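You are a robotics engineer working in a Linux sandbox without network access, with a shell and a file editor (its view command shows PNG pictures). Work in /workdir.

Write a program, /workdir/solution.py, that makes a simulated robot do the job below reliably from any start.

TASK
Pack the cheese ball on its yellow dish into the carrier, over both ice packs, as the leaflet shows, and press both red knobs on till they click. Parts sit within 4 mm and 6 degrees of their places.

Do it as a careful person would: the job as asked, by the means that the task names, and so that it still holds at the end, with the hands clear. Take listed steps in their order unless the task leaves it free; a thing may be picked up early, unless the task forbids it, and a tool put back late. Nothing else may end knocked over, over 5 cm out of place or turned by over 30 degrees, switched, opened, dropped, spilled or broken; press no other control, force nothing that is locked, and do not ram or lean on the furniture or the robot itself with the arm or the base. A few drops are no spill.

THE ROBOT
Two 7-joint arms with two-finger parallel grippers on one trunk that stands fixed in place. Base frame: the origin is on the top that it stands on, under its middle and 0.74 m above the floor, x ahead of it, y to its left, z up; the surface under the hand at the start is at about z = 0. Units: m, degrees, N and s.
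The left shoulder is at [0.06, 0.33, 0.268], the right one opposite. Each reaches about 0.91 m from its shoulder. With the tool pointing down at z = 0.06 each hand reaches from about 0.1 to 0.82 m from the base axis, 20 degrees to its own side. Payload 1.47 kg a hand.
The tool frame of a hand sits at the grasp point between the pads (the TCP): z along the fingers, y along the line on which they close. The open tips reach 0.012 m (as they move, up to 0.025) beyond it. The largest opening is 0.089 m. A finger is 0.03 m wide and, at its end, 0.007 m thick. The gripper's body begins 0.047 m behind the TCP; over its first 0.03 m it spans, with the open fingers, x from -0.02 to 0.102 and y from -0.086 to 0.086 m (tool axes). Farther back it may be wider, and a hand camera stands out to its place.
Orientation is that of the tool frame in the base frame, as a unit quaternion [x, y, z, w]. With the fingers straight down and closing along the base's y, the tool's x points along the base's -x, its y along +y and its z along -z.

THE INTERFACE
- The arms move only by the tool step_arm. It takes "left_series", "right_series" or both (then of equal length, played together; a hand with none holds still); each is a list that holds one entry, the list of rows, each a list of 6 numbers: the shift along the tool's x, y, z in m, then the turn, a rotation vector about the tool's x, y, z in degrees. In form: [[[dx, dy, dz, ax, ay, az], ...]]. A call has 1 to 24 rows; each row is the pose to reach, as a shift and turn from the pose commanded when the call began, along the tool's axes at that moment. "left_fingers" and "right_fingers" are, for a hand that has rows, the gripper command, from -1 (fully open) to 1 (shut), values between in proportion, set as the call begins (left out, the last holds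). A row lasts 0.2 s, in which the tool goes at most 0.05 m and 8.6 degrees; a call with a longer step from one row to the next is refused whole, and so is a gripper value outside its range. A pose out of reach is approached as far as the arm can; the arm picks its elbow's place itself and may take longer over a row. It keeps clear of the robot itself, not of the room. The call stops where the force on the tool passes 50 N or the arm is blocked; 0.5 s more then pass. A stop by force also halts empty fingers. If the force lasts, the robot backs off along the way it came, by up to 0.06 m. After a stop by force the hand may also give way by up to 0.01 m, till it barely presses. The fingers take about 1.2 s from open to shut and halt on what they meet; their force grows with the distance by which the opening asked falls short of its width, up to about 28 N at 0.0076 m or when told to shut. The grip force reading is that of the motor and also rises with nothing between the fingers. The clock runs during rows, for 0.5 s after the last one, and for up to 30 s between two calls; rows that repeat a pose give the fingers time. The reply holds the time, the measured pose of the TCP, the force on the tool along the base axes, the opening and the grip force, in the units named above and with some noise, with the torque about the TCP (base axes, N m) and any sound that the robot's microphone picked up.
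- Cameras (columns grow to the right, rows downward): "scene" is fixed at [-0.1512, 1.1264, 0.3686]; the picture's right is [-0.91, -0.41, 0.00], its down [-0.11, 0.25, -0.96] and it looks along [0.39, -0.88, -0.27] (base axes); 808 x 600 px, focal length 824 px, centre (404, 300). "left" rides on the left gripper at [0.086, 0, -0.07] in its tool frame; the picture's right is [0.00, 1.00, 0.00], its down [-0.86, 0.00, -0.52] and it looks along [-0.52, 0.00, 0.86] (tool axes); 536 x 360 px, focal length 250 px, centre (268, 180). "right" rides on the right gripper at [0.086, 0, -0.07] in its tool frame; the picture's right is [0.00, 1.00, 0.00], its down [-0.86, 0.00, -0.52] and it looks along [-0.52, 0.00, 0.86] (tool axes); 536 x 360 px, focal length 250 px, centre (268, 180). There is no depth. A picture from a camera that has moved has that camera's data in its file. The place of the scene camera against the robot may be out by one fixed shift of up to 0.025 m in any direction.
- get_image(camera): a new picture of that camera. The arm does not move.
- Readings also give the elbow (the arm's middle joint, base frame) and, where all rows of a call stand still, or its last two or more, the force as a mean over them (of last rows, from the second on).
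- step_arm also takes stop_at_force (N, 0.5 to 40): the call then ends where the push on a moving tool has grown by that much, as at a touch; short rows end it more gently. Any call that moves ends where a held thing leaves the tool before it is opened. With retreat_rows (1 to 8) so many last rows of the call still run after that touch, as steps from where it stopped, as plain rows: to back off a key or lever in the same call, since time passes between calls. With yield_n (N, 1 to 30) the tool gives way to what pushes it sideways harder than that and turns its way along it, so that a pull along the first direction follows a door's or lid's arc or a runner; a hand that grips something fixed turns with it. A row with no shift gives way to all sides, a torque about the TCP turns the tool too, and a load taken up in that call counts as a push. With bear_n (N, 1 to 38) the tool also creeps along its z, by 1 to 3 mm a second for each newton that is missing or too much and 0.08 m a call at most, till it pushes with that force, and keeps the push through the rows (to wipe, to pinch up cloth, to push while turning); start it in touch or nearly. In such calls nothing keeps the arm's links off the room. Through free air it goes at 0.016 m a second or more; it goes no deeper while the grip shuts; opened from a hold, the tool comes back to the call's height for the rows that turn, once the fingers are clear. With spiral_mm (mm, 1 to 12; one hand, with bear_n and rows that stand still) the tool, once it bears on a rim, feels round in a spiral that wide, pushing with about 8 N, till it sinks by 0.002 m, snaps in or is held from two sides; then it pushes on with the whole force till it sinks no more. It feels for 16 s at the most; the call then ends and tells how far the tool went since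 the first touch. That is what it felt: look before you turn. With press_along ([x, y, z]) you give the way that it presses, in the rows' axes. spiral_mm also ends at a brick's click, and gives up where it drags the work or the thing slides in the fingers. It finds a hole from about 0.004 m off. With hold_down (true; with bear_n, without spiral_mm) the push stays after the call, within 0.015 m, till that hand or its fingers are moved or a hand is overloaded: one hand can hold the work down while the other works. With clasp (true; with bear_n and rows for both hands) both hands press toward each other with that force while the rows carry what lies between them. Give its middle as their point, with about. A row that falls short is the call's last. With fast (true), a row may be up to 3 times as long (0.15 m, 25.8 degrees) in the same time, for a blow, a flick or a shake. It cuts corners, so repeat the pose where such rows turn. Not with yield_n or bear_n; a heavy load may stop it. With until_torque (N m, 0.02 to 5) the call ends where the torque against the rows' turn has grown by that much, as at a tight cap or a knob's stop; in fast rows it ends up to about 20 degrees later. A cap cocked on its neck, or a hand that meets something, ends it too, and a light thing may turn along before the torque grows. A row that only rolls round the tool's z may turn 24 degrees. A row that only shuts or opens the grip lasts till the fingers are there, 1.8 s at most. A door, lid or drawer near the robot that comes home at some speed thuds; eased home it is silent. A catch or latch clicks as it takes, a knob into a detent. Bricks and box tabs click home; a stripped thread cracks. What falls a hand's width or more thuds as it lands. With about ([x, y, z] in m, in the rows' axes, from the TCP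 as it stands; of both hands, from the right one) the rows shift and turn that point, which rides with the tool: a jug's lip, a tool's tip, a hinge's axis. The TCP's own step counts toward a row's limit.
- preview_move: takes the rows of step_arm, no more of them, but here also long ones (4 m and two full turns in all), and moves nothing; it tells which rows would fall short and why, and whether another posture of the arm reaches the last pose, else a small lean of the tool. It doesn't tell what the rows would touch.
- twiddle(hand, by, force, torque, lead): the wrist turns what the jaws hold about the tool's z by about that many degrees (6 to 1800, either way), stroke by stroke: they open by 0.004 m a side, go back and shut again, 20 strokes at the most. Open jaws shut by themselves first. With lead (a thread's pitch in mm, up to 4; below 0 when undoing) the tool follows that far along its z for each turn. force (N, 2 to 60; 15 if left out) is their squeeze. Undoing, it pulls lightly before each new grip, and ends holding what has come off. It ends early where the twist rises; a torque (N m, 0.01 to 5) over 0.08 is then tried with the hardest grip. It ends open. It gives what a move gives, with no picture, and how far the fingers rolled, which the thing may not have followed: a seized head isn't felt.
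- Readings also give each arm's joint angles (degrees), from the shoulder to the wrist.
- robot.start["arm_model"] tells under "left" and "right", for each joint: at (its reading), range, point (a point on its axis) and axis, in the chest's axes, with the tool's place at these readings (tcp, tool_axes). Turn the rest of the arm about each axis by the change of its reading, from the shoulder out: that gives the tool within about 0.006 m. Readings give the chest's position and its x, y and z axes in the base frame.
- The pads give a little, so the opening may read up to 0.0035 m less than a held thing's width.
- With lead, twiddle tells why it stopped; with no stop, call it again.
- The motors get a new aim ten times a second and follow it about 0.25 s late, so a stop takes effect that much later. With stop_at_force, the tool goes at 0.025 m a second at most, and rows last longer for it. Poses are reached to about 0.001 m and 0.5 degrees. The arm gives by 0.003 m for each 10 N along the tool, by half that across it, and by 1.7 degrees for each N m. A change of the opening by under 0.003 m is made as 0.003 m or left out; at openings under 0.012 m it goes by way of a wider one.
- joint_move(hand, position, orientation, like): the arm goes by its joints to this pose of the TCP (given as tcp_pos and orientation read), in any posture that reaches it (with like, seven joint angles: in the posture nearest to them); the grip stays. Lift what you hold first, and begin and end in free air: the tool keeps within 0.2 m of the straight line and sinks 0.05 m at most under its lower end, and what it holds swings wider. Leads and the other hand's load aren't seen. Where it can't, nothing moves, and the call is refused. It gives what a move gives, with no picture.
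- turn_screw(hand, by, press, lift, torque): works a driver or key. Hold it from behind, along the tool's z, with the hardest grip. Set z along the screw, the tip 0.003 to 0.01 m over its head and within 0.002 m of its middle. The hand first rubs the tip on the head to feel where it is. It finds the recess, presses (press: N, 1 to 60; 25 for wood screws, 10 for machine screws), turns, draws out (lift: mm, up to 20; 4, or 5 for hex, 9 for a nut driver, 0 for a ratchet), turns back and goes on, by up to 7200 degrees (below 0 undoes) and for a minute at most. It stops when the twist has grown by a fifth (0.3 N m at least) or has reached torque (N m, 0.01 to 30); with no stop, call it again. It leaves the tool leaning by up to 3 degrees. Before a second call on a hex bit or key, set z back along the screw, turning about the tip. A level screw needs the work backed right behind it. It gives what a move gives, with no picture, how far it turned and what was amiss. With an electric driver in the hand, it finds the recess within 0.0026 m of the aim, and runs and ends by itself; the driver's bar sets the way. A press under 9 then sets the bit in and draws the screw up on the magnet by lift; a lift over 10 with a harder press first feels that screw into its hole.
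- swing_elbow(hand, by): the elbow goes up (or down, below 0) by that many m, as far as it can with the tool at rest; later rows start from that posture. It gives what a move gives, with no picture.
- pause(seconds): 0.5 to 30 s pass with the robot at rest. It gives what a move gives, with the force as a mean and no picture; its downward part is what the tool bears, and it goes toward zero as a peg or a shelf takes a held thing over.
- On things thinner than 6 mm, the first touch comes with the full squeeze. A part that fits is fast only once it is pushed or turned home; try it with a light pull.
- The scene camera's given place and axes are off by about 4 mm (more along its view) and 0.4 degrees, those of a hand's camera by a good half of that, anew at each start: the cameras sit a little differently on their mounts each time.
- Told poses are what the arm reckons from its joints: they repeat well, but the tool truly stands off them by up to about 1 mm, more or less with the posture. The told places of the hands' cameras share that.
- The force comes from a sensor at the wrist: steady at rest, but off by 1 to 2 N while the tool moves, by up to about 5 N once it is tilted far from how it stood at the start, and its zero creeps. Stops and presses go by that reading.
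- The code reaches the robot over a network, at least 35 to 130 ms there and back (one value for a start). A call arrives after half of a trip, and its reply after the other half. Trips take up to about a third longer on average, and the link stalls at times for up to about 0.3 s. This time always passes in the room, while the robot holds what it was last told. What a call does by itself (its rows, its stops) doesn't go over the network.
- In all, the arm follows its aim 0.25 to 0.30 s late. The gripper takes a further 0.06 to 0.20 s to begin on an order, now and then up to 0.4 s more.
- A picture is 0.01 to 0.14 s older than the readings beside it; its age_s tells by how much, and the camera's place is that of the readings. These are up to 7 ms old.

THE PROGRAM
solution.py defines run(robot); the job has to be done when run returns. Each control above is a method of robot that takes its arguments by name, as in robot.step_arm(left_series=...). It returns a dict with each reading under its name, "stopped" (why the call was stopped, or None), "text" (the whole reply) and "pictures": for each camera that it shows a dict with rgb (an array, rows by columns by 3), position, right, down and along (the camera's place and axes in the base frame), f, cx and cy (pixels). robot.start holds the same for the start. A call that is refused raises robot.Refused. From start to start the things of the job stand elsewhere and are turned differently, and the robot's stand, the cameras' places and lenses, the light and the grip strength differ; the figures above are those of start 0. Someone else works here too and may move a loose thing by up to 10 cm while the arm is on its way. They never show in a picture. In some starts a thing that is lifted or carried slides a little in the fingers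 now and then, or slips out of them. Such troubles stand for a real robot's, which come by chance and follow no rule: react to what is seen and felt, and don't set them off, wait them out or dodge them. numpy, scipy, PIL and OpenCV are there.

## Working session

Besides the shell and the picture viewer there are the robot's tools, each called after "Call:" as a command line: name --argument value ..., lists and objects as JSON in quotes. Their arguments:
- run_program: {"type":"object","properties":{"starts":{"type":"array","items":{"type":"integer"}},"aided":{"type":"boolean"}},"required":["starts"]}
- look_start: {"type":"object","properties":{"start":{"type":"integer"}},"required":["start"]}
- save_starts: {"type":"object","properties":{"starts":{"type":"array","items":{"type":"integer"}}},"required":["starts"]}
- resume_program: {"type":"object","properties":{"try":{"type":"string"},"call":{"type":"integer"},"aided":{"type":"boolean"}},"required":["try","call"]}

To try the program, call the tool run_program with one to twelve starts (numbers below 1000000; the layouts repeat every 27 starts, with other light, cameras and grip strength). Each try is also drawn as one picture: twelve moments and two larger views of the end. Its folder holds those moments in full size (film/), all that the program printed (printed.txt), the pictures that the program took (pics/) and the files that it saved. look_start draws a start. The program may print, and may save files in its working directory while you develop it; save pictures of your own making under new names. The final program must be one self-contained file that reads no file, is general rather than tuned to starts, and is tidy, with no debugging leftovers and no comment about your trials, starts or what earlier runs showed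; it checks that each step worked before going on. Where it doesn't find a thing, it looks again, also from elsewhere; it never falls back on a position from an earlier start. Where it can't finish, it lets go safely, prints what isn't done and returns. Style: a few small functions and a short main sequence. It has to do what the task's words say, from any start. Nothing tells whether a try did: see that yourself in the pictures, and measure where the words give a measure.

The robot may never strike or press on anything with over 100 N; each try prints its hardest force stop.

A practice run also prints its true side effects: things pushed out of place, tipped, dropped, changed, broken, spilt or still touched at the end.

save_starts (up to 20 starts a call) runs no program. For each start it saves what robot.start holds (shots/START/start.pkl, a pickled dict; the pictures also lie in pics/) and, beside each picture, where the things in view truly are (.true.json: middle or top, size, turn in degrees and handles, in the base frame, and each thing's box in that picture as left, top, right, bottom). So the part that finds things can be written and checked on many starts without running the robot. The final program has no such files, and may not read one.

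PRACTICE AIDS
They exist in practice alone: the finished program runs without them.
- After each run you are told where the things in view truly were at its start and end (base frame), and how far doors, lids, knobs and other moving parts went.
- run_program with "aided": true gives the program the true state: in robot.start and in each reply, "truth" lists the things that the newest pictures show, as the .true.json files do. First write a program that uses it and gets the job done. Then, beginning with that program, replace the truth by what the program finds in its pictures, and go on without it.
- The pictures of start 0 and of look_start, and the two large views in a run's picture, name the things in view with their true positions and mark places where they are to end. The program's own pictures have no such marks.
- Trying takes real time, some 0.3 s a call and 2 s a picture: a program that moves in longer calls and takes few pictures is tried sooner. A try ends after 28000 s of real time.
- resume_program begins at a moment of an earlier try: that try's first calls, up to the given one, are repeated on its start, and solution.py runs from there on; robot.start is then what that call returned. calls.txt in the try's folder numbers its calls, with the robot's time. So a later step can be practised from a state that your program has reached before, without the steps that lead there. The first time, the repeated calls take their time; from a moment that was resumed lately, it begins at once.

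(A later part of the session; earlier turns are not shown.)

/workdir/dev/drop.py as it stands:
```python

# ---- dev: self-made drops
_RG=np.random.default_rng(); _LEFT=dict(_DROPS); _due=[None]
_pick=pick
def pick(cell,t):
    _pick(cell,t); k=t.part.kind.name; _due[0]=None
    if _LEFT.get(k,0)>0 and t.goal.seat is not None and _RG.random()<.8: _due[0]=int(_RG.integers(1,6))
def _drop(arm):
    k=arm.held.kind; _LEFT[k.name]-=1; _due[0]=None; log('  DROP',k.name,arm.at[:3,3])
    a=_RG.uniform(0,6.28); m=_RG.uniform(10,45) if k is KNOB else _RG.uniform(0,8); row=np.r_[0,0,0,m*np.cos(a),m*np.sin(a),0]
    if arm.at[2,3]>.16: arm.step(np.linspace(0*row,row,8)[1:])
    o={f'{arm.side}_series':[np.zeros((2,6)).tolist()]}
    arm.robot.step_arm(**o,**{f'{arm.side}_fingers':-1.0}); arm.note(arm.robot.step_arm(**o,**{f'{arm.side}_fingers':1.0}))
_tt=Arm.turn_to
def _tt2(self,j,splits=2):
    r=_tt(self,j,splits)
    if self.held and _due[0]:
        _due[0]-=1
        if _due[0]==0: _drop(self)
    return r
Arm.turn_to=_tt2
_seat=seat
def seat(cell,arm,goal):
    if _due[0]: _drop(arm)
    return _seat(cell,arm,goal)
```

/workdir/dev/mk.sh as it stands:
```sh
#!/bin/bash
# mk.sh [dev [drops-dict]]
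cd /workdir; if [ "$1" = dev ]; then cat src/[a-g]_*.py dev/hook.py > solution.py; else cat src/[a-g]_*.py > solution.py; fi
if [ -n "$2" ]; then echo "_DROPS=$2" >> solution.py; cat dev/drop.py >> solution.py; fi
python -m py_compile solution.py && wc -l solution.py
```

View /workdir/runs/038_start414/film.png

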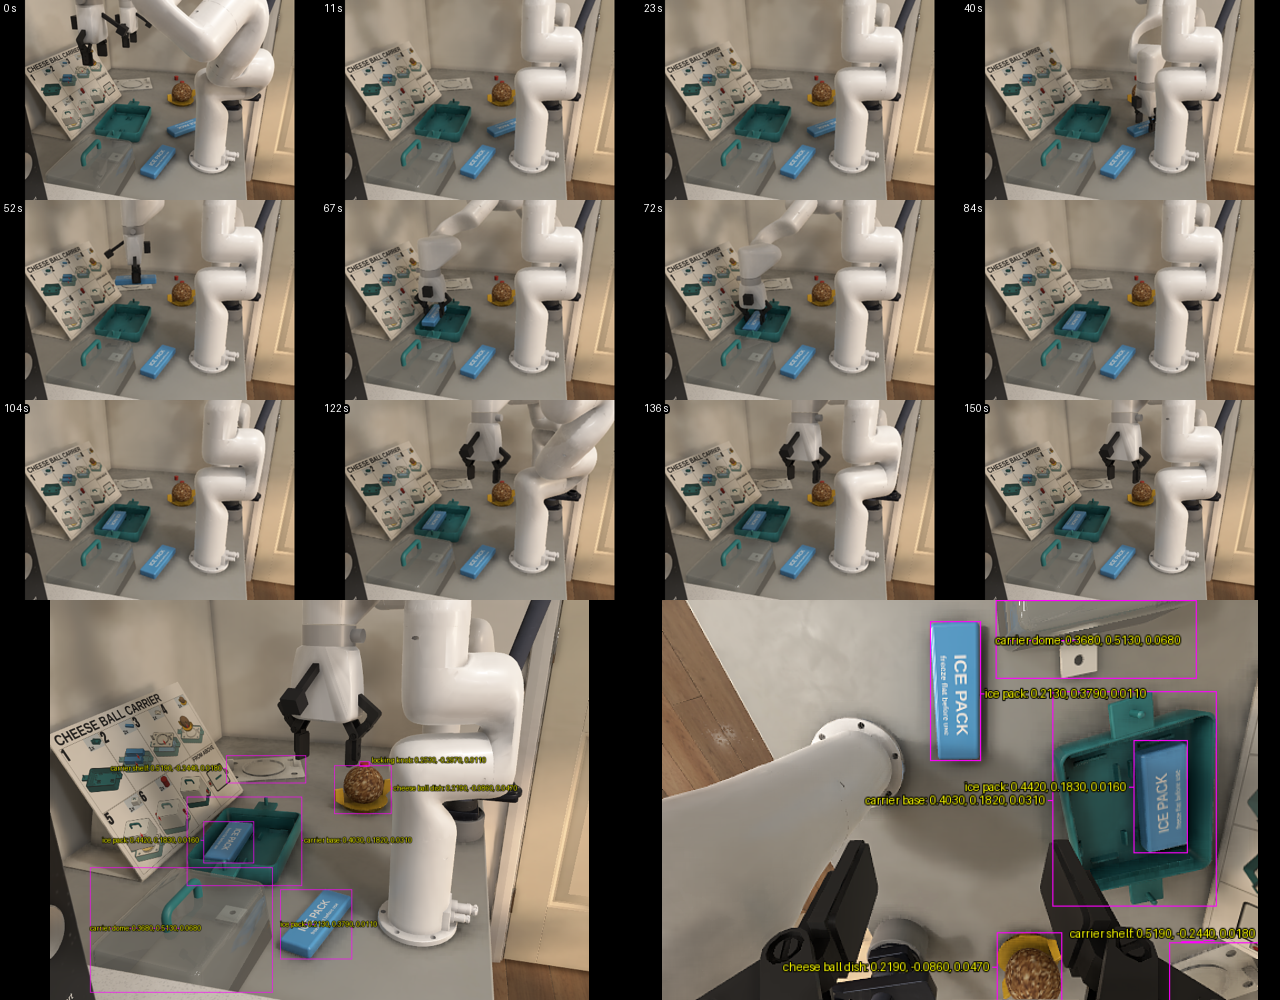

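```bash
cd /workdir && ls runs/038_start414 && cat dev/hook.py && cat dev/t15.py && cat dev/t10.py
```

```text
calls.txt
film
film.png
pics
printed.txt
solution.py

# ---- dev hooks
import pickle as _pk, traceback as _tb
_LOG=open('log.txt','w')
def log(*a):
    print(*a,file=_LOG); _LOG.flush()
np.set_printoptions(precision=4,suppress=True,linewidth=200)
_KN={'carrier base':'base','ice pack':'ice pack','carrier shelf':'shelf','cheese ball dish':'dish','carrier dome':'dome','locking knob':'knob','leaflet':'leaflet'}
_MID={'base':.0305,'ice pack':.011,'shelf':.018,'dish':.047,'dome':.068,'knob':.011}
class Spy:
    def __init__(s,robot): s._r=robot; s.start=robot.start; s.Refused=robot.Refused; s.n=0; s.shots=[]; s.fits=[]; s.slides=[]; s.idents=[]; s.last=robot.start; s.truth=None
    def __getattr__(s,name):
        f=getattr(s._r,name)
        def g(**k):
            s.n+=1
            try: r=f(**k)
            except s.Refused as e:
                log(s.n,name,'REFUSED',e,{a:b for a,b in k.items() if 'series' not in a}); raise
            side=k.get('hand') or k.get('camera') or ('left' if 'left_series' in k else 'right')
            if name=='get_image':
                log(s.n,name,side,'shot',len(s.shots)); s.truth=r.get('truth')
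                s.shots.append(dict(n=s.n,side=side,pic=dict(r['pictures'][side]),truth=r.get('truth'),rd={a:b for a,b in s.last.items() if a not in('pictures','text','truth','arm_model')}))
                return r
            s.last=r
            if name=='pause': return r
            extra=[l[:110] for l in r['text'].split('\n') if not l.startswith(('hardest','stops so','left_','right_','clock','chest','left joints','right joints','head pan','truth'))]
            dq=np.abs(np.array(k['like'])-r[side+'_joint angles']).max().round(1) if 'like' in k else ''
            if 'like' in k:
                e=[chain(np.array(q,float))[3][0] for q in (k['like'],r[side+'_joint angles'])]; dq=f"{dq} de {1000*np.linalg.norm(e[0]-e[1]):.0f}"
            log(s.n,f"{r['clock']:.1f}",name[:4],side[0],r[side+'_tcp_pos'],*(('q',np.round(r[side+'_joint angles']).astype(int).tolist(),dq) if 'like' in k else ()),'F',r[side+'_wrist_force'],*(('M',r[side+'_wrist_torque'],'w',r[side+'_gripper_width'],r[side+'_finger_force']) if 'like' not in k else ()),{a:(round(b,3) if isinstance(b,float) else b) for a,b in k.items() if a not in('left_series','right_series','hand','position','orientation','like','press_along')} or '',extra or '')
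            return r
        return g
    def dump(s):
        for sh in s.shots: sh['pic']['rgb']=cv2.imencode('.png',sh['pic']['rgb'])[1]
        _pk.dump((s.shots,s.fits),open('shots.pkl','wb')); _pk.dump(s.slides,open('slides.pkl','wb')); _pk.dump(s.idents,open('idents.pkl','wb'))
_SPY=None
def _err(part,tool):
    fr=tool@part.frame if part.held else part.frame
    T=[t for t in _SPY.truth or () if _KN.get(t['name'])==part.kind.name]
    if not T: return ''
    c=carry(fr,(0,0,_MID[part.kind.name])); t=min(T,key=lambda t:np.linalg.norm(c-t['centre']))
    return f"err {np.round(1000*(c-t['centre']),1)} yaw {wrap(yaw_of(fr)-t['yaw'],180) if part.kind is not KNOB else 0:.1f} tilt {np.degrees(np.arccos(min(fr[2,2],1))):.1f}/{t.get('tilt')}"
_look=Arm.look
def _look2(self):
    v=_look(self); v.shot=len(_SPY.shots)-1; return v
Arm.look=_look2
_fit,_follow=fit,follow
def follow(views,spreads,screens=(),*aa):
    global fit
    def f2(views,spreads,screens=(),*a,**k):
        b={p:p.frame for p in spreads}; sh=_fit(views,spreads,screens,*a,**k)
        _SPY.fits.append(dict(shots=[v.shot for v in views],parts=[(p.kind.name,b[p],p.frame,p.held) for p in spreads]))
        for p in spreads:
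            d=inv(b[p])@p.frame
            log(f"  FIT{len(_SPY.fits)-1} {p.kind.name}{' held' if p.held else ''} share {sh[p]:.2f} moved {np.round(1000*d[:3,3],1)} {np.round(Rotation.from_matrix(d[:3,:3]).as_rotvec(degrees=True),1)}",_err(p,views[-1].tool))
        return sh
    fit=f2
    try: return _follow(views,spreads,screens,*aa)
    finally: fit=_fit
_cg,_ng=check_grip,note_grip
def _rel(shot,tool,part):
    sh=_SPY.shots[shot]; T=[t for t in sh['truth'] or () if _KN.get(t['name'])==part.kind.name]
    if not T: return None
    c=carry(tool@part.frame,(0,0,_MID[part.kind.name])); t=min(T,key=lambda t:np.linalg.norm(c-t['centre']))
    return carry(inv(tool),t['centre']),t.get('tilt')
def note_grip(arm):
    _ng(arm); arm.first=len(_SPY.shots)-1; arm.r0=_rel(arm.first,arm.at,arm.held)
def check_grip(arm):
    part=arm.held; b=part.frame; view=_cg(arm)
    r0,r1=arm.r0,_rel(view.shot,view.tool,part)
    _SPY.slides.append(dict(first=arm.first,shot=view.shot,kind=part.kind.name,gripped=arm.gripped,before=b,after=part.frame))
    ts=r0 and r1 and np.linalg.norm(r1[0]-r0[0])>.0025
    if ts or part.frame is not arm.gripped:
        d=gap(part.frame,arm.gripped); log('  SLID',part.kind.name,f'{1000*d[0]:.1f}mm {d[1]:.1f}deg shot',view.shot,'TRUE' if ts else '',np.round(1000*(r1[0]-r0[0]),1) if r0 and r1 else '','after',_err(part,view.tool))
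    return view
_id=identify
def identify(views,kind,base,allowed):
    r=_id(views,kind,base,allowed); _SPY.idents.append(dict(shots=[v.shot for v in views],kind=kind.name))
    log('  IDENT',kind.name,[v.shot for v in views],[(np.round(p.frame[:3,3],3).tolist(),p.askew,_err(p,None)) for p in filter(None,[r])]); return r
_lower=lower
def lower(arm,frame,*a,**k):
    _lower(arm,frame,*a,**k); log(f'  LOWER {arm.held.kind.name} above {1000*height_over(arm,frame):.1f}')
_thread=thread
def thread(arm,frame):
    r=_thread(arm,frame); log(f'  THREAD above {1000*height_over(arm,frame):.1f}',np.round(1000*(arm.at@arm.held.frame-frame)[:2,3],1)); return r
_plan=plan
def plan(cell,*a,**k):
    log('  SURVEY',[(p.kind.name,*np.round(p.frame[:2,3],3).tolist(),round(yaw_of(p.frame))) for p in [cell.base]+cell.loose],np.round(cell.edges,3) if len(cell.todo)==7 else '')
    t=_plan(cell,*a,**k); t and log('=====',t.part.kind.name,t.arm.side,'cost',round(t.cost,2),'lean',round(np.degrees(np.arctan2(t.hold.tool[2,0],-t.hold.tool[2,2]))),'x',round(t.hold.tool[0,3],3),'w',t.hold.width,'goal tilt',round(tilt_of(t.goal.frame)),'open',t.source.opening,'TO TABLE' if t.goal.seat is None else ''); return t
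_print=print
def print(*a,**k):
    _print(*a,**k)
    if not k: _print('!!',*a,file=_LOG)
_run=run
def run(robot):
    global _SPY
    _SPY=Spy(robot)
    try: _run(_SPY)
    except Exception: log('!!',_tb.format_exc()); raise
    finally: _SPY.dump()
exec(open('dev/t10.py').read().split("if __name__")[0])
def shove(cell,p,rg,lo,hi):
    for _ in range(999):
        an=rg.uniform(0,6.28); r=rg.uniform(lo,hi); f=pose(r*np.cos(an),r*np.sin(an))@p.frame@pose(yaw=rg.uniform(-10,10))
        b=p.kind.beads(f); obs=cell.room+[x for q in cell.loose+[cell.base] if q is not p for x in q.boxes()]+[(cell.base.frame@pose(z=.02),np.array([.11,.085,.02]))]
        if box_distance(b[:,:3],obs).min()>.01 and b[:,0].min()>.02 and min(np.hypot(b[:,0]-x,b[:,1]-y).min() for x,y in((.06,.33),(.06,-.33),(0,0)))>.08: p.frame=f; return
def make(k,kind,seed,lo=.0,hi=.1):
    cell=setup(k); rg=np.random.default_rng([k,seed])
    while cell.todo[0].kind is not kind:
        s=cell.todo[0]; cell.todo.remove(s); cell.packed.append(s); cell.loose.remove(of_kind(s.kind,cell.loose)[0])
    ps=of_kind(kind,cell.loose); p=ps[rg.integers(len(ps))]; shove(cell,p,rg,lo,hi); return cell,p
if __name__=='__main__':
  kind=K[sys.argv[1]]; bad=0; n=0
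  for seed in range(int(sys.argv[2])):
    for k in range(27):
        t0=time.time(); cell,p=make(k,kind,seed); out=[f'{p.frame[0,3]:.3f},{p.frame[1,3]:.3f},{yaw_of(p.frame):.0f}']; n+=1
        try:
            while of_kind(kind,cell.loose) and len(out)<7: out.append(step(cell,of_kind(kind,cell.loose)))
        except Trouble as e: out.append('!!! '+str(e)); bad+=1; print(k,seed,*out,f'{time.time()-t0:.0f}s',flush=True)
  print(sys.argv[1],bad,'of',n)
# offline feasibility: MODE=all|pack|knob
exec(open('dev/sv.py').read())
import time,os
class FR:
    class Refused(Exception): pass
    def __init__(s,k): s.start=pickle.load(open(f'shots/{k}/start.pkl','rb'))
def truthparts(th):
    K={k.name:k for k in ORDER+(BASE,LEAFLET)}; K.update(pack=PACK)
    return [Part(K[n],pose(x,y,0,yaw)) for n,x,y,yaw in th]
MODE=os.environ.get('MODE','all')
def setup(k):
    V,th=survey(k); T=truthparts(th); cell=Cell(FR(k)); cell.find_room(copy.deepcopy(V))
    cell.base=[p for p in T if p.kind is BASE][0]; cell.loose=[p for p in T if p.kind in ORDER]
    for a in cell.arms:
        def swing(g,a=a): a.joints=g; a.at=a.tool(g)
        def glide(t,a=a,**k): a.joints=a.nearest(t,a.joints); a.at=t
        a.swing=swing; a.glide=glide; a.swing(PARKED)
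    return cell
def step(cell,parts):
    tr=plan(cell,parts)
    if not tr:
        p=parts[0]
        if p.kind not in (PACK,KNOB): raise Trouble('no plan')
        sh=cell.way_out(p); c,a,run=touchdown(cell,p,sh)
        if c==np.inf: raise Trouble('no plan, no drag')
        a.opening=0; a.travel(run[:2],cell.space(a,p)); p.frame=pose(*sh)@p.frame; a.swing(run[0]); a.opening=WIDE_OPEN; cell.park()
        return f'DRAG:{a.side[0]}{180-tilt_of(a.tool(run[2])):.0f}/{c:.1f}'
    a=tr.arm; p=tr.part
    a.opening=tr.source.opening; a.travel(tr.source.postures,cell.space(a,p)); cell.loose.remove(p); a.held=p; p.frame=inv(tr.hold.tool); p.held=True; a.opening=a.width=tr.hold.width
    a.travel(tr.goal.postures,cell.space(a,at_base=tr.goal.seat is not None)); a.held=None; p.held=False; p.frame=tr.goal.frame; p.askew=False
    if tr.goal.seat is None: cell.loose.append(p)
    else: assert cell.book(p,3)
    cell.park()
    return f"{p.kind.name[-4:]}{'>T%d'%tilt_of(p.frame) if tr.goal.seat is None else ''}:{a.side[0]}{np.degrees(np.arcsin(tr.hold.tool[2,0])):.0f}/{tr.cost:.1f}"
def scatter(cell,p,rest,rg,lo,hi,gapmin):
    for _ in range(999):
        an=rg.uniform(0,6.28); r=rg.uniform(lo,hi); f=pose(*cell.base.frame[:2,3]+r*np.array([np.cos(an),np.sin(an)]),0,rg.uniform(0,360))@rest
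        b=p.kind.beads(f); obs=cell.room+[x for q in cell.loose+[cell.base] if q is not p for x in q.boxes()]+[(cell.base.frame@pose(z=.02),np.array([.11,.085,.02]))]
        if box_distance(b[:,:3],obs).min()>gapmin and b[:,0].min()>.08 and min(np.hypot(b[:,0]-x,b[:,1]-y).min() for x,y in((.06,.33),(.06,-.33),(0,0)))>.08: p.frame=f; return
if __name__=='__main__':
  for k in map(int,sys.argv[1:]) if sys.argv[1:] else range(27):
    t0=time.time(); cell=setup(k); rg=np.random.default_rng(k+int(os.environ.get('SEED',0))); out=[]
    try:
        if MODE=='all':
            while cell.todo: out.append(step(cell,of_kind(cell.todo[0].kind,cell.loose)))
        else:
            kind=PACK if MODE=='pack' else KNOB
            while len(of_kind(kind,cell.todo))>1 or cell.todo[0].kind is not kind:
                s=cell.todo[0]; cell.todo.remove(s); cell.packed.append(s); cell.loose.remove(of_kind(s.kind,cell.loose)[0])
            p=of_kind(kind,cell.loose)[0]; r=int(rg.integers(2,5)) if kind is PACK else int(rg.choice([0,1,1,1,2]))
            scatter(cell,p,kind.rests[r],rg,.09,.3 if kind is PACK else .2,.002)
            l=inv(cell.base.frame)@p.frame; out.append(f'rest{r} at {l[0,3]:.3f},{l[1,3]:.3f},{yaw_of(l):.0f}')
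            while p in cell.loose and len(out)<6: out.append(step(cell,[p]))
    except Trouble as e: out.append('!!! '+str(e))
    print(k,' '.join(out),f'{time.time()-t0:.0f}s',flush=True)
```

```bash
cd /workdir && cp solution.py sol_v9.txt && rm -rf src_v9 && cp -r src src_v9 && bash dev/mk.sh dev
```

```text
1683 solution.py
```

Call:
run_program --starts '[414]'

```text
start 414: the program ran to its end; ended at 2608 s after 1474 calls; force stops 0; side effects: none; picture: runs/039_start414/film.png
truly, at the start (base frame, m): carrier base middle [0.4, 0.181, 0.031], turned -87.0 degrees; ice pack middle [0.16, 0.153, 0.011], turned 46.0 degrees; ice pack middle [0.213, 0.379, 0.011], turned -104.0 degrees; carrier shelf middle [0.519, -0.244, 0.018], turned -158.0 degrees; cheese ball dish middle [0.219, -0.086, 0.047], turned -142.0 degrees; carrier dome middle [0.368, 0.513, 0.068], turned 86.0 degrees; locking knob middle [0.298, -0.37, 0.011], turned 163.0 degrees; locking knob middle [0.253, -0.297, 0.011], turned 13.0 degrees; leaflet middle [0.632, 0.111, 0.133], turned -95.0 degrees
truly, at the end (base frame, m): carrier base middle [0.4, 0.183, 0.031], turned -87.0 degrees; ice pack middle [0.44, 0.185, 0.016], turned 93.0 degrees; ice pack middle [0.362, 0.18, 0.016], turned -87.0 degrees; carrier shelf middle [0.526, -0.245, 0.018], turned -160.0 degrees; cheese ball dish middle [0.219, -0.086, 0.047], turned -142.0 degrees; carrier dome middle [0.368, 0.513, 0.068], turned 86.0 degrees; locking knob middle [0.298, -0.37, 0.011], turned 163.0 degrees; locking knob middle [0.253, -0.297, 0.011], turned 13.0 degrees
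truly, parts that move: microwave time dial turns from 0 (shut) to 330 (open) degrees: 0 at the start, 0 to 0 on the way, 0 at the end
Trying again: the right arm refused a move: it found no way there; nothing moved.
Trying again: the ice pack slipped out of the fingers.
Trying again: the shelf slipped out of the fingers.
Trying again: the fingers missed the shelf.
Trying again: the fingers missed the shelf.
Trying again: the shelf is not where it was.
Trying again: the fingers missed the shelf.
Trying again: the shelf is not where it was.
Trying again: the shelf is not where it was.
Trying again: the fingers missed the shelf.
Trying again: the shelf is not where it was.
Trying again: the shelf is not where it was.
Trying again: the shelf is not where it was.
Trying again: the shelf is not where it was.
Trying again: the fingers missed the shelf.
Trying again: the shelf is not where it was.
Trying again: the shelf could not be taken to its place as it lay.
Trying again: the shelf is not where it was.
Giving up: the shelf could not be packed. Not packed: shelf, dish, dome, knob, knob.
```

```bash
cd /workdir && ls runs/039_start414 && grep -n "REFUSED\|!!\|=====\|IDENT" runs/039_start414/log.txt | cut -c1-330 | head -70
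```

```text
calls.txt
film
film.png
idents.pkl
log.txt
pics
printed.txt
shots.pkl
slides.pkl
solution.py
15:===== ice pack right cost 0.13 lean 0 x -0.0 w 0.053 goal tilt 0 open 0.075 
73:===== ice pack right cost 2.88 lean 10 x 0.004 w 0.053 goal tilt 0 open 0.075 
74:===== ice pack right cost 2.88 lean 10 x 0.004 w 0.053 goal tilt 0 open 0.075 
77:71 joint_move REFUSED it found no way there; nothing moved {'hand': 'right', 'position': [0.2060350492685234, 0.37065109412081004, 0.21041010708245259], 'like': [73.16618390444961, 46.19040076059582, 9.719727519033171, 55.80315174417959, -8.026862254771686, 68.54372771719022, 5.0], 'orientation': [0.7817336031327651, 0.617491
79:73 joint_move REFUSED it found no way there; nothing moved {'hand': 'right', 'position': [0.2060350492685234, 0.37065109412081004, 0.21041010708245259], 'like': [73.16618390444961, 46.19040076059582, 9.719727519033171, 55.80315174417959, -8.026862254771686, 68.54372771719022, 5.0], 'orientation': [0.7817336031327651, 0.617491
81:75 joint_move REFUSED it found no way there; nothing moved {'hand': 'right', 'position': [0.2060350492685234, 0.37065109412081004, 0.21041010708245259], 'like': [73.16618390444961, 46.19040076059582, 9.719727519033171, 55.80315174417959, -8.026862254771686, 68.54372771719022, 5.0], 'orientation': [0.7817336031327651, 0.617491
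82:!! Trying again: the right arm refused a move: it found no way there; nothing moved.
111:  IDENT ice pack [19, 20, 21] [([0.213, 0.379, -0.0], False, '')]
118:===== ice pack right cost 2.45 lean 10 x 0.004 w 0.053 goal tilt 0 open 0.075 
119:===== ice pack right cost 2.45 lean 10 x 0.004 w 0.053 goal tilt 0 open 0.075 
137:!! Trying again: the ice pack slipped out of the fingers.
165:  IDENT ice pack [29, 30, 31] [([0.211, 0.371, -0.0], False, '')]
172:===== ice pack right cost 1.6 lean -10 x -0.004 w 0.053 goal tilt 0 open 0.075 
173:===== ice pack right cost 1.6 lean -10 x -0.004 w 0.053 goal tilt 0 open 0.075 
229:===== shelf right cost 0.5 lean 10 x -0.083 w 0.006 goal tilt 0 open 0.035 
245:!! Trying again: the shelf slipped out of the fingers.
273:  IDENT shelf [50, 51, 52] []
290:  IDENT shelf [53, 54, 55] [([0.442, 0.188, 0.029], True, '')]
292:===== shelf left cost 1.45 lean 0 x -0.087 w 0.006 goal tilt 0 open 0.035 
307:!! Trying again: the fingers missed the shelf.
335:  IDENT shelf [62, 63, 64] []
354:  IDENT shelf [65, 66, 67] [([0.395, 0.165, 0.003], True, '')]
361:===== shelf left cost 5.12 lean 0 x -0.087 w 0.006 goal tilt 0 open 0.022 
362:===== shelf left cost 5.12 lean 0 x -0.087 w 0.006 goal tilt 0 open 0.022 
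385:!! Trying again: the fingers missed the shelf.
415:  IDENT shelf [74, 75, 76] []
432:  IDENT shelf [77, 78, 79] [([0.44, 0.191, 0.022], True, '')]
434:===== shelf right cost 1.69 lean 20 x -0.079 w 0.006 goal tilt 0 open 0.035 
441:!! Trying again: the shelf is not where it was.
483:  IDENT shelf [87, 88, 89] []
501:  IDENT shelf [90, 91, 92] [([0.403, 0.167, 0.003], True, '')]
508:===== shelf left cost 5.12 lean 0 x -0.087 w 0.006 goal tilt 0 open 0.022 
509:===== shelf left cost 5.12 lean 0 x -0.087 w 0.006 goal tilt 0 open 0.022 
532:!! Trying again: the fingers missed the shelf.
576:  IDENT shelf [101, 102, 103] []
593:  IDENT shelf [104, 105, 106] [([0.437, 0.185, 0.013], True, '')]
600:===== shelf right cost 2.03 lean 20 x -0.079 w 0.006 goal tilt 0 open 0.035 
601:===== shelf right cost 2.03 lean 20 x -0.079 w 0.006 goal tilt 0 open 0.035 
608:!! Trying again: the shelf is not where it was.
652:  IDENT shelf [114, 115, 116] []
669:  IDENT shelf [117, 118, 119] [([0.442, 0.192, 0.022], True, '')]
671:===== shelf right cost 1.77 lean 20 x -0.079 w 0.006 goal tilt 0 open 0.035 
678:!! Trying again: the shelf is not where it was.
720:  IDENT shelf [127, 128, 129] []
738:  IDENT shelf [130, 131, 132] [([0.396, 0.165, 0.003], True, '')]
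745:===== shelf left cost 5.11 lean 0 x -0.087 w 0.006 goal tilt 0 open 0.022 
746:===== shelf left cost 5.11 lean 0 x -0.087 w 0.006 goal tilt 0 open 0.022 
769:!! Trying again: the fingers missed the shelf.
813:  IDENT shelf [141, 142, 143] []
830:  IDENT shelf [144, 145, 146] [([0.436, 0.185, 0.012], True, '')]
832:===== shelf right cost 1.99 lean 20 x -0.079 w 0.006 goal tilt 0 open 0.035 
839:!! Trying again: the shelf is not where it was.
881:  IDENT shelf [154, 155, 156] []
900:  IDENT shelf [157, 158, 159] []
917:  IDENT shelf [160, 161, 162] [([0.436, 0.184, 0.012], True, '')]
924:===== shelf right cost 2.14 lean 20 x -0.079 w 0.006 goal tilt 0 open 0.035 
925:===== shelf right cost 2.14 lean 20 x -0.079 w 0.006 goal tilt 0 open 0.035 
932:!! Trying again: the shelf is not where it was.
976:  IDENT shelf [170, 171, 172] []
993:  IDENT shelf [173, 174, 175] []
1010:  IDENT shelf [176, 177, 178] [([0.437, 0.184, 0.012], True, '')]
1017:===== shelf right cost 2.14 lean 20 x -0.079 w 0.006 goal tilt 0 open 0.035 
1018:===== shelf right cost 2.14 lean 20 x -0.079 w 0.006 goal tilt 0 open 0.035 
1025:!! Trying again: the shelf is not where it was.
1069:  IDENT shelf [186, 187, 188] []
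1087:  IDENT shelf [189, 190, 191] [([0.442, 0.192, 0.021], True, '')]
1089:===== shelf right cost 1.82 lean 20 x -0.079 w 0.006 goal tilt 0 open 0.035 
1096:!! Trying again: the shelf is not where it was.
1138:  IDENT shelf [199, 200, 201] []
1156:  IDENT shelf [202, 203, 204] [([0.403, 0.167, 0.003], True, '')]
```

View /workdir/runs/039_start414/film.png

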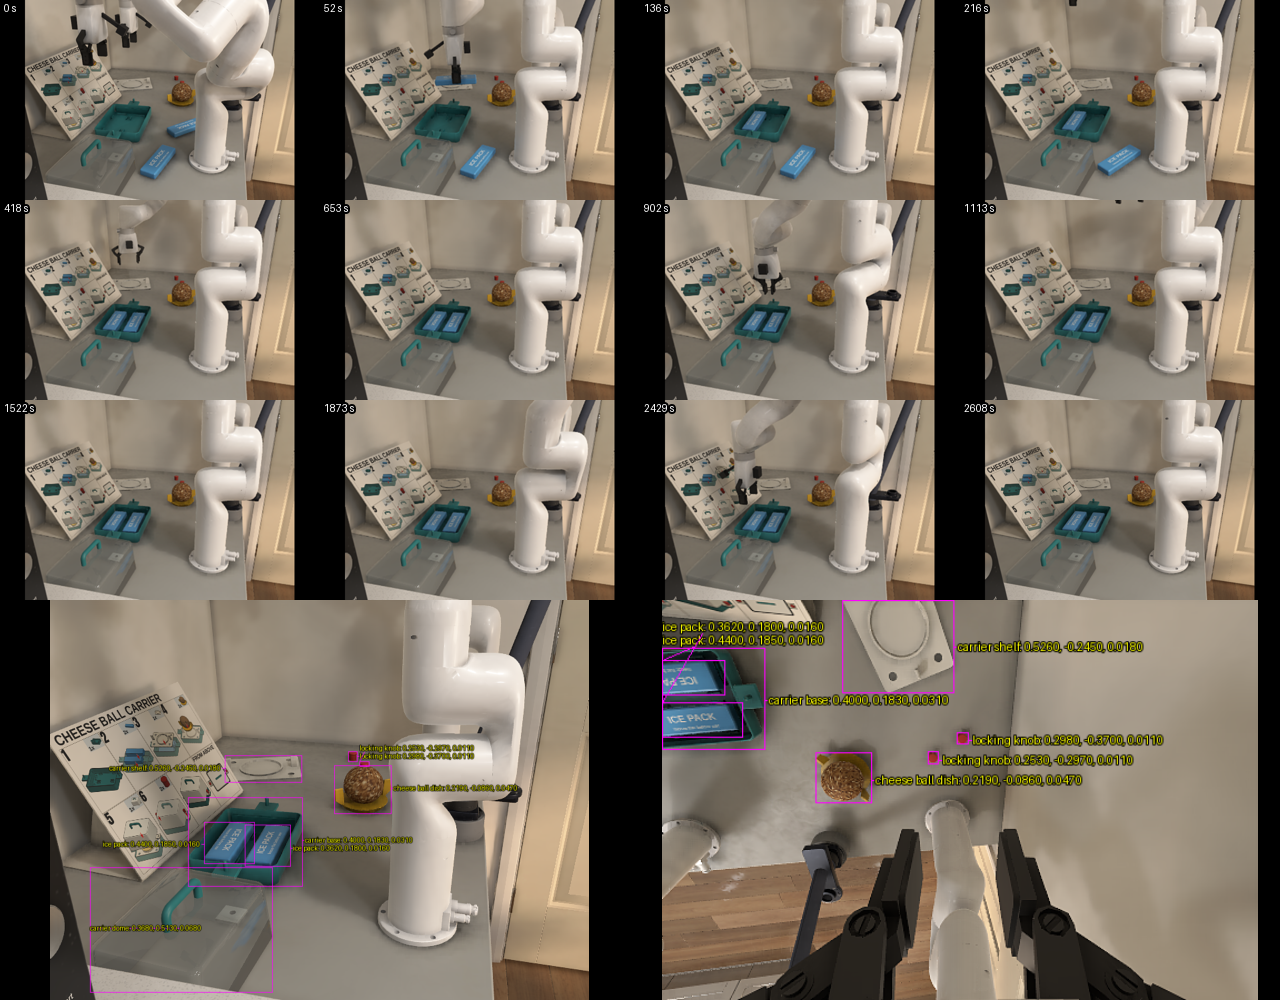

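```bash
cd /workdir && sed -n 225,292p runs/039_start414/log.txt | cut -c1-220
```

```text
216 get_image right shot 41
217 348.8 join r [0.4178, -0.2856, 0.5849] q [76, 5, -70, 51, -4, 128, 3] 9.5 de 12 F [0.0, -0.7, -0.2]  
219 get_image right shot 42
  SURVEY [('base', 0.4, 0.184, 93), ('shelf', 0.52, -0.242, 22), ('dish', 0.218, -0.084, 39), ('dome', 0.368, 0.515, 85), ('knob', 0.252, -0.295, 0), ('knob', 0.297, -0.367, 0)] 
===== shelf right cost 0.5 lean 10 x -0.083 w 0.006 goal tilt 0 open 0.035 
220 353.5 step r [0.4178, -0.2853, 0.5843] F [-0.2, -0.8, -0.2] M [0.11, -0.02, 0.0] w 0.0345 0.0 {'right_fingers': 0.213} 
221 355.2 join r [0.5631, -0.2361, 0.4173] q [52, 7, -44, 80, 2, 90, -5] 3.7 de 2 F [-0.3, -0.1, 0.1]  
222 356.7 join r [0.5966, -0.2115, 0.2158] q [37, 10, -26, 111, 8, 51, -15] 1.9 de 2 F [0.2, -0.4, -0.2]  
223 361.4 step r [0.5967, -0.2111, 0.1188] F [0.3, 0.1, 0.0] M [-0.03, 0.05, -0.01] w 0.0345 0.0 {'stop_at_force': 8} 
225 get_image right shot 43
  FIT17 shelf share 0.89 moved [ 4.3  0.6 -0.1] [-0.  -0.   0.3] 
226 364.5 step r [0.5926, -0.2128, 0.068] F [0.1, 0.0, 0.1] M [-0.01, 0.02, -0.01] w 0.0345 0.1  
228 get_image right shot 44
  FIT18 shelf share 0.91 moved [ 0.5  0.4 -0.1] [-0.  -0.   0.1] 
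  FIT19 shelf share 0.94 moved [ 0.1  0.1 -0.1] [ 0.  0. -0.] 
229 368.6 step r [0.5919, -0.2139, 0.0385] F [0.5, -0.1, 0.3] M [0.0, 0.08, -0.01] w 0.0345 0.0 {'stop_at_force': 8} 
230 370.4 step r [0.5919, -0.214, 0.0385] F [0.3, -0.2, 0.2] M [0.02, -0.07, 0.0] w 0.006 27.9 {'right_fingers': 1.0} 
232 get_image right shot 45
233 374.2 step r [0.5922, -0.2145, 0.1179] F [0.0, -0.1, -0.1] M [0.02, 0.01, -0.02] w 0.0 22.6  ['stopped in row 11 (right hand): the held thing left the tool; the commanded pose is now the measured one']
234 375.6 step r [0.592, -0.2144, 0.1175] F [-0.1, -0.3, 0.0] M [0.04, 0.0, 0.0] w 0.006 0.1 {'right_fingers': 0.865} 
!! Trying again: the shelf slipped out of the fingers.
235 376.8 join r [0.5919, -0.2143, 0.2093] q [34, 9, -23, 113, 7, 49, -15] 4.4 de 3 F [0.2, -0.3, -0.4]  
236 378.3 join r [0.5663, -0.248, 0.4101] q [54, 8, -47, 82, 2, 88, -7] 4.1 de 5 F [-0.1, -0.5, 0.2]  
237 379.9 join r [0.4173, -0.2861, 0.5858] q [79, 6, -76, 50, -3, 128, 2] 4.1 de 7 F [-0.3, -2.1, 0.5]  
238 381.1 join l [0.5033, 0.2796, 0.6308] q [78, 7, -76, 50, -2, 106, 1] 3.7 de 4 F [-0.5, 0.0, 0.0]  
240 get_image left shot 46
241 383.4 join l [0.4174, 0.2859, 0.5849] q [80, 5, -74, 51, -4, 127, 3] 5.6 de 12 F [-0.1, -0.7, -0.1]  
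243 get_image left shot 47
244 386.7 step r [0.4173, -0.2855, 0.585] F [-0.4, -1.0, 0.5] M [0.15, -0.05, 0.0] w 0.0888 0.0 {'right_fingers': -1.0} 
245 387.9 join r [0.5035, -0.2785, 0.6311] q [77, 7, -74, 50, -3, 106, 1] 5.9 de 5 F [0.3, -0.1, 0.6]  
247 get_image right shot 48
248 390.2 join r [0.4176, -0.285, 0.5851] q [78, 5, -72, 50, -4, 128, 3] 7.6 de 9 F [-0.4, -1.0, 0.1]  
250 get_image right shot 49
251 395.4 join r [0.5354, -0.2533, 0.4144] q [64, 7, -58, 81, 2, 95, 4] 2.0 de 2 F [-0.2, -0.7, -0.1]  
252 396.8 join r [0.5457, -0.2441, 0.2103] q [56, 8, -48, 113, 7, 61, 5] 0.9 de 1 F [0.0, -0.6, 0.2]  
253 401.0 step r [0.5464, -0.2443, 0.1256] F [-0.2, -0.4, 0.1] M [0.06, -0.02, -0.02] w 0.0888 0.1 {'stop_at_force': 8} 
255 get_image right shot 50
256 403.1 join r [0.5466, -0.244, 0.2099] q [54, 8, -46, 114, 6, 61, 5] 0.7 de 1 F [0.0, -0.6, -0.1]  
257 404.9 join r [0.536, -0.2271, 0.2101] q [42, 5, -31, 115, 3, 61, -50] 0.1 de 0 F [-0.3, -0.5, 0.0]  
258 409.1 step r [0.5361, -0.227, 0.1255] F [-0.2, -0.6, 0.2] M [0.07, -0.02, 0.0] w 0.0888 0.2 {'stop_at_force': 8} 
260 get_image right shot 51
261 411.3 join r [0.5365, -0.2266, 0.2102] q [41, 5, -29, 115, 2, 61, -50] 4.1 de 2 F [0.2, -0.4, -0.1]  
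262 414.2 join r [0.5357, -0.2613, 0.2099] q [75, 9, -70, 116, 9, 61, 61] 2.9 de 6 F [-0.1, -0.1, 0.2]  
263 418.4 step r [0.5361, -0.2622, 0.126] F [0.1, -0.4, 0.1] M [0.06, 0.02, -0.01] w 0.0888 0.1 {'stop_at_force': 8} 
265 get_image right shot 52
266 420.6 join r [0.5366, -0.2619, 0.2104] q [73, 8, -67, 116, 8, 61, 62] 0.9 de 2 F [-0.1, -0.5, -0.1]  
267 422.0 join r [0.5332, -0.2675, 0.4138] q [73, 6, -68, 84, 2, 94, 33] 5.8 de 10 F [-0.2, -0.2, -0.2]  
268 423.5 join r [0.4177, -0.2864, 0.5856] q [75, 6, -72, 50, -2, 128, 2] 7.6 de 6 F [-0.5, -1.3, 0.0]  
  IDENT shelf [50, 51, 52] []
269 432.4 join l [0.4897, 0.249, 0.3932] q [47, -5, -36, 93, 0, 94, 26] 0.4 de 1 F [-0.4, -0.3, -0.3]  
270 434.1 join l [0.4164, 0.1933, 0.2098] q [17, -16, 3, 136, 1, 60, 50] 0.6 de 1 F [-0.6, 0.0, 0.3]  
271 438.2 step l [0.4164, 0.1929, 0.1262] F [-0.6, -0.2, 0.2] M [0.02, -0.09, -0.01] w 0.0888 0.1 {'stop_at_force': 8} 
273 get_image left shot 53
274 440.4 join l [0.4169, 0.1929, 0.2106] q [17, -16, 4, 136, 1, 59, 50] 1.6 de 2 F [-0.6, -0.3, 0.3]  
275 442.4 join l [0.3993, 0.2032, 0.2099] q [18, -20, 3, 140, 1, 60, 110] 1.3 de 2 F [-0.5, -0.3, 0.0]  
276 446.5 step l [0.3985, 0.2028, 0.1261] F [-0.5, -0.5, 0.3] M [0.06, -0.07, 0.0] w 0.0888 0.0 {'stop_at_force': 8} 
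278 get_image left shot 54
279 448.7 join l [0.3988, 0.2031, 0.2096] q [17, -20, 4, 140, 1, 60, 109] 1.0 de 2 F [-0.4, -0.5, -0.1]  
280 451.2 join l [0.3992, 0.1828, 0.2091] q [19, -18, 4, 138, 2, 60, 22] 0.4 de 1 F [-0.5, -0.3, 0.0]  
281 453.7 join l [0.399, 0.1634, 0.2098] q [22, -16, 4, 137, 2, 60, -65] 0.1 de 0 F [-0.4, -0.1, -0.2]  
282 457.9 step l [0.3992, 0.163, 0.1258] F [-0.8, -0.1, 0.1] M [0.02, -0.11, 0.0] w 0.0888 0.0 {'stop_at_force': 8} 
284 get_image left shot 55
285 460.1 join l [0.399, 0.1633, 0.2105] q [21, -17, 4, 137, 2, 59, -65] 1.6 de 3 F [-0.7, -0.3, 0.0]  
286 461.7 join l [0.4868, 0.234, 0.3889] q [48, -4, -35, 94, 1, 94, -33] 2.9 de 2 F [-0.4, -0.8, 0.4]  
287 463.3 join l [0.4174, 0.286, 0.5852] q [80, 6, -76, 51, -3, 128, 2] 3.8 de 8 F [-0.7, -0.2, 0.3]  
  IDENT shelf [53, 54, 55] [([0.442, 0.188, 0.029], True, '')]
  SURVEY [('base', 0.399, 0.181, 93), ('dish', 0.218, -0.085, 38), ('dome', 0.367, 0.514, 86), ('knob', 0.252, -0.296, 0), ('knob', 0.297, -0.368, 0), ('shelf', 0.443, 0.186, 2)] 
===== shelf left cost 1.45 lean 0 x -0.087 w 0.006 goal tilt 0 open 0.035 
```

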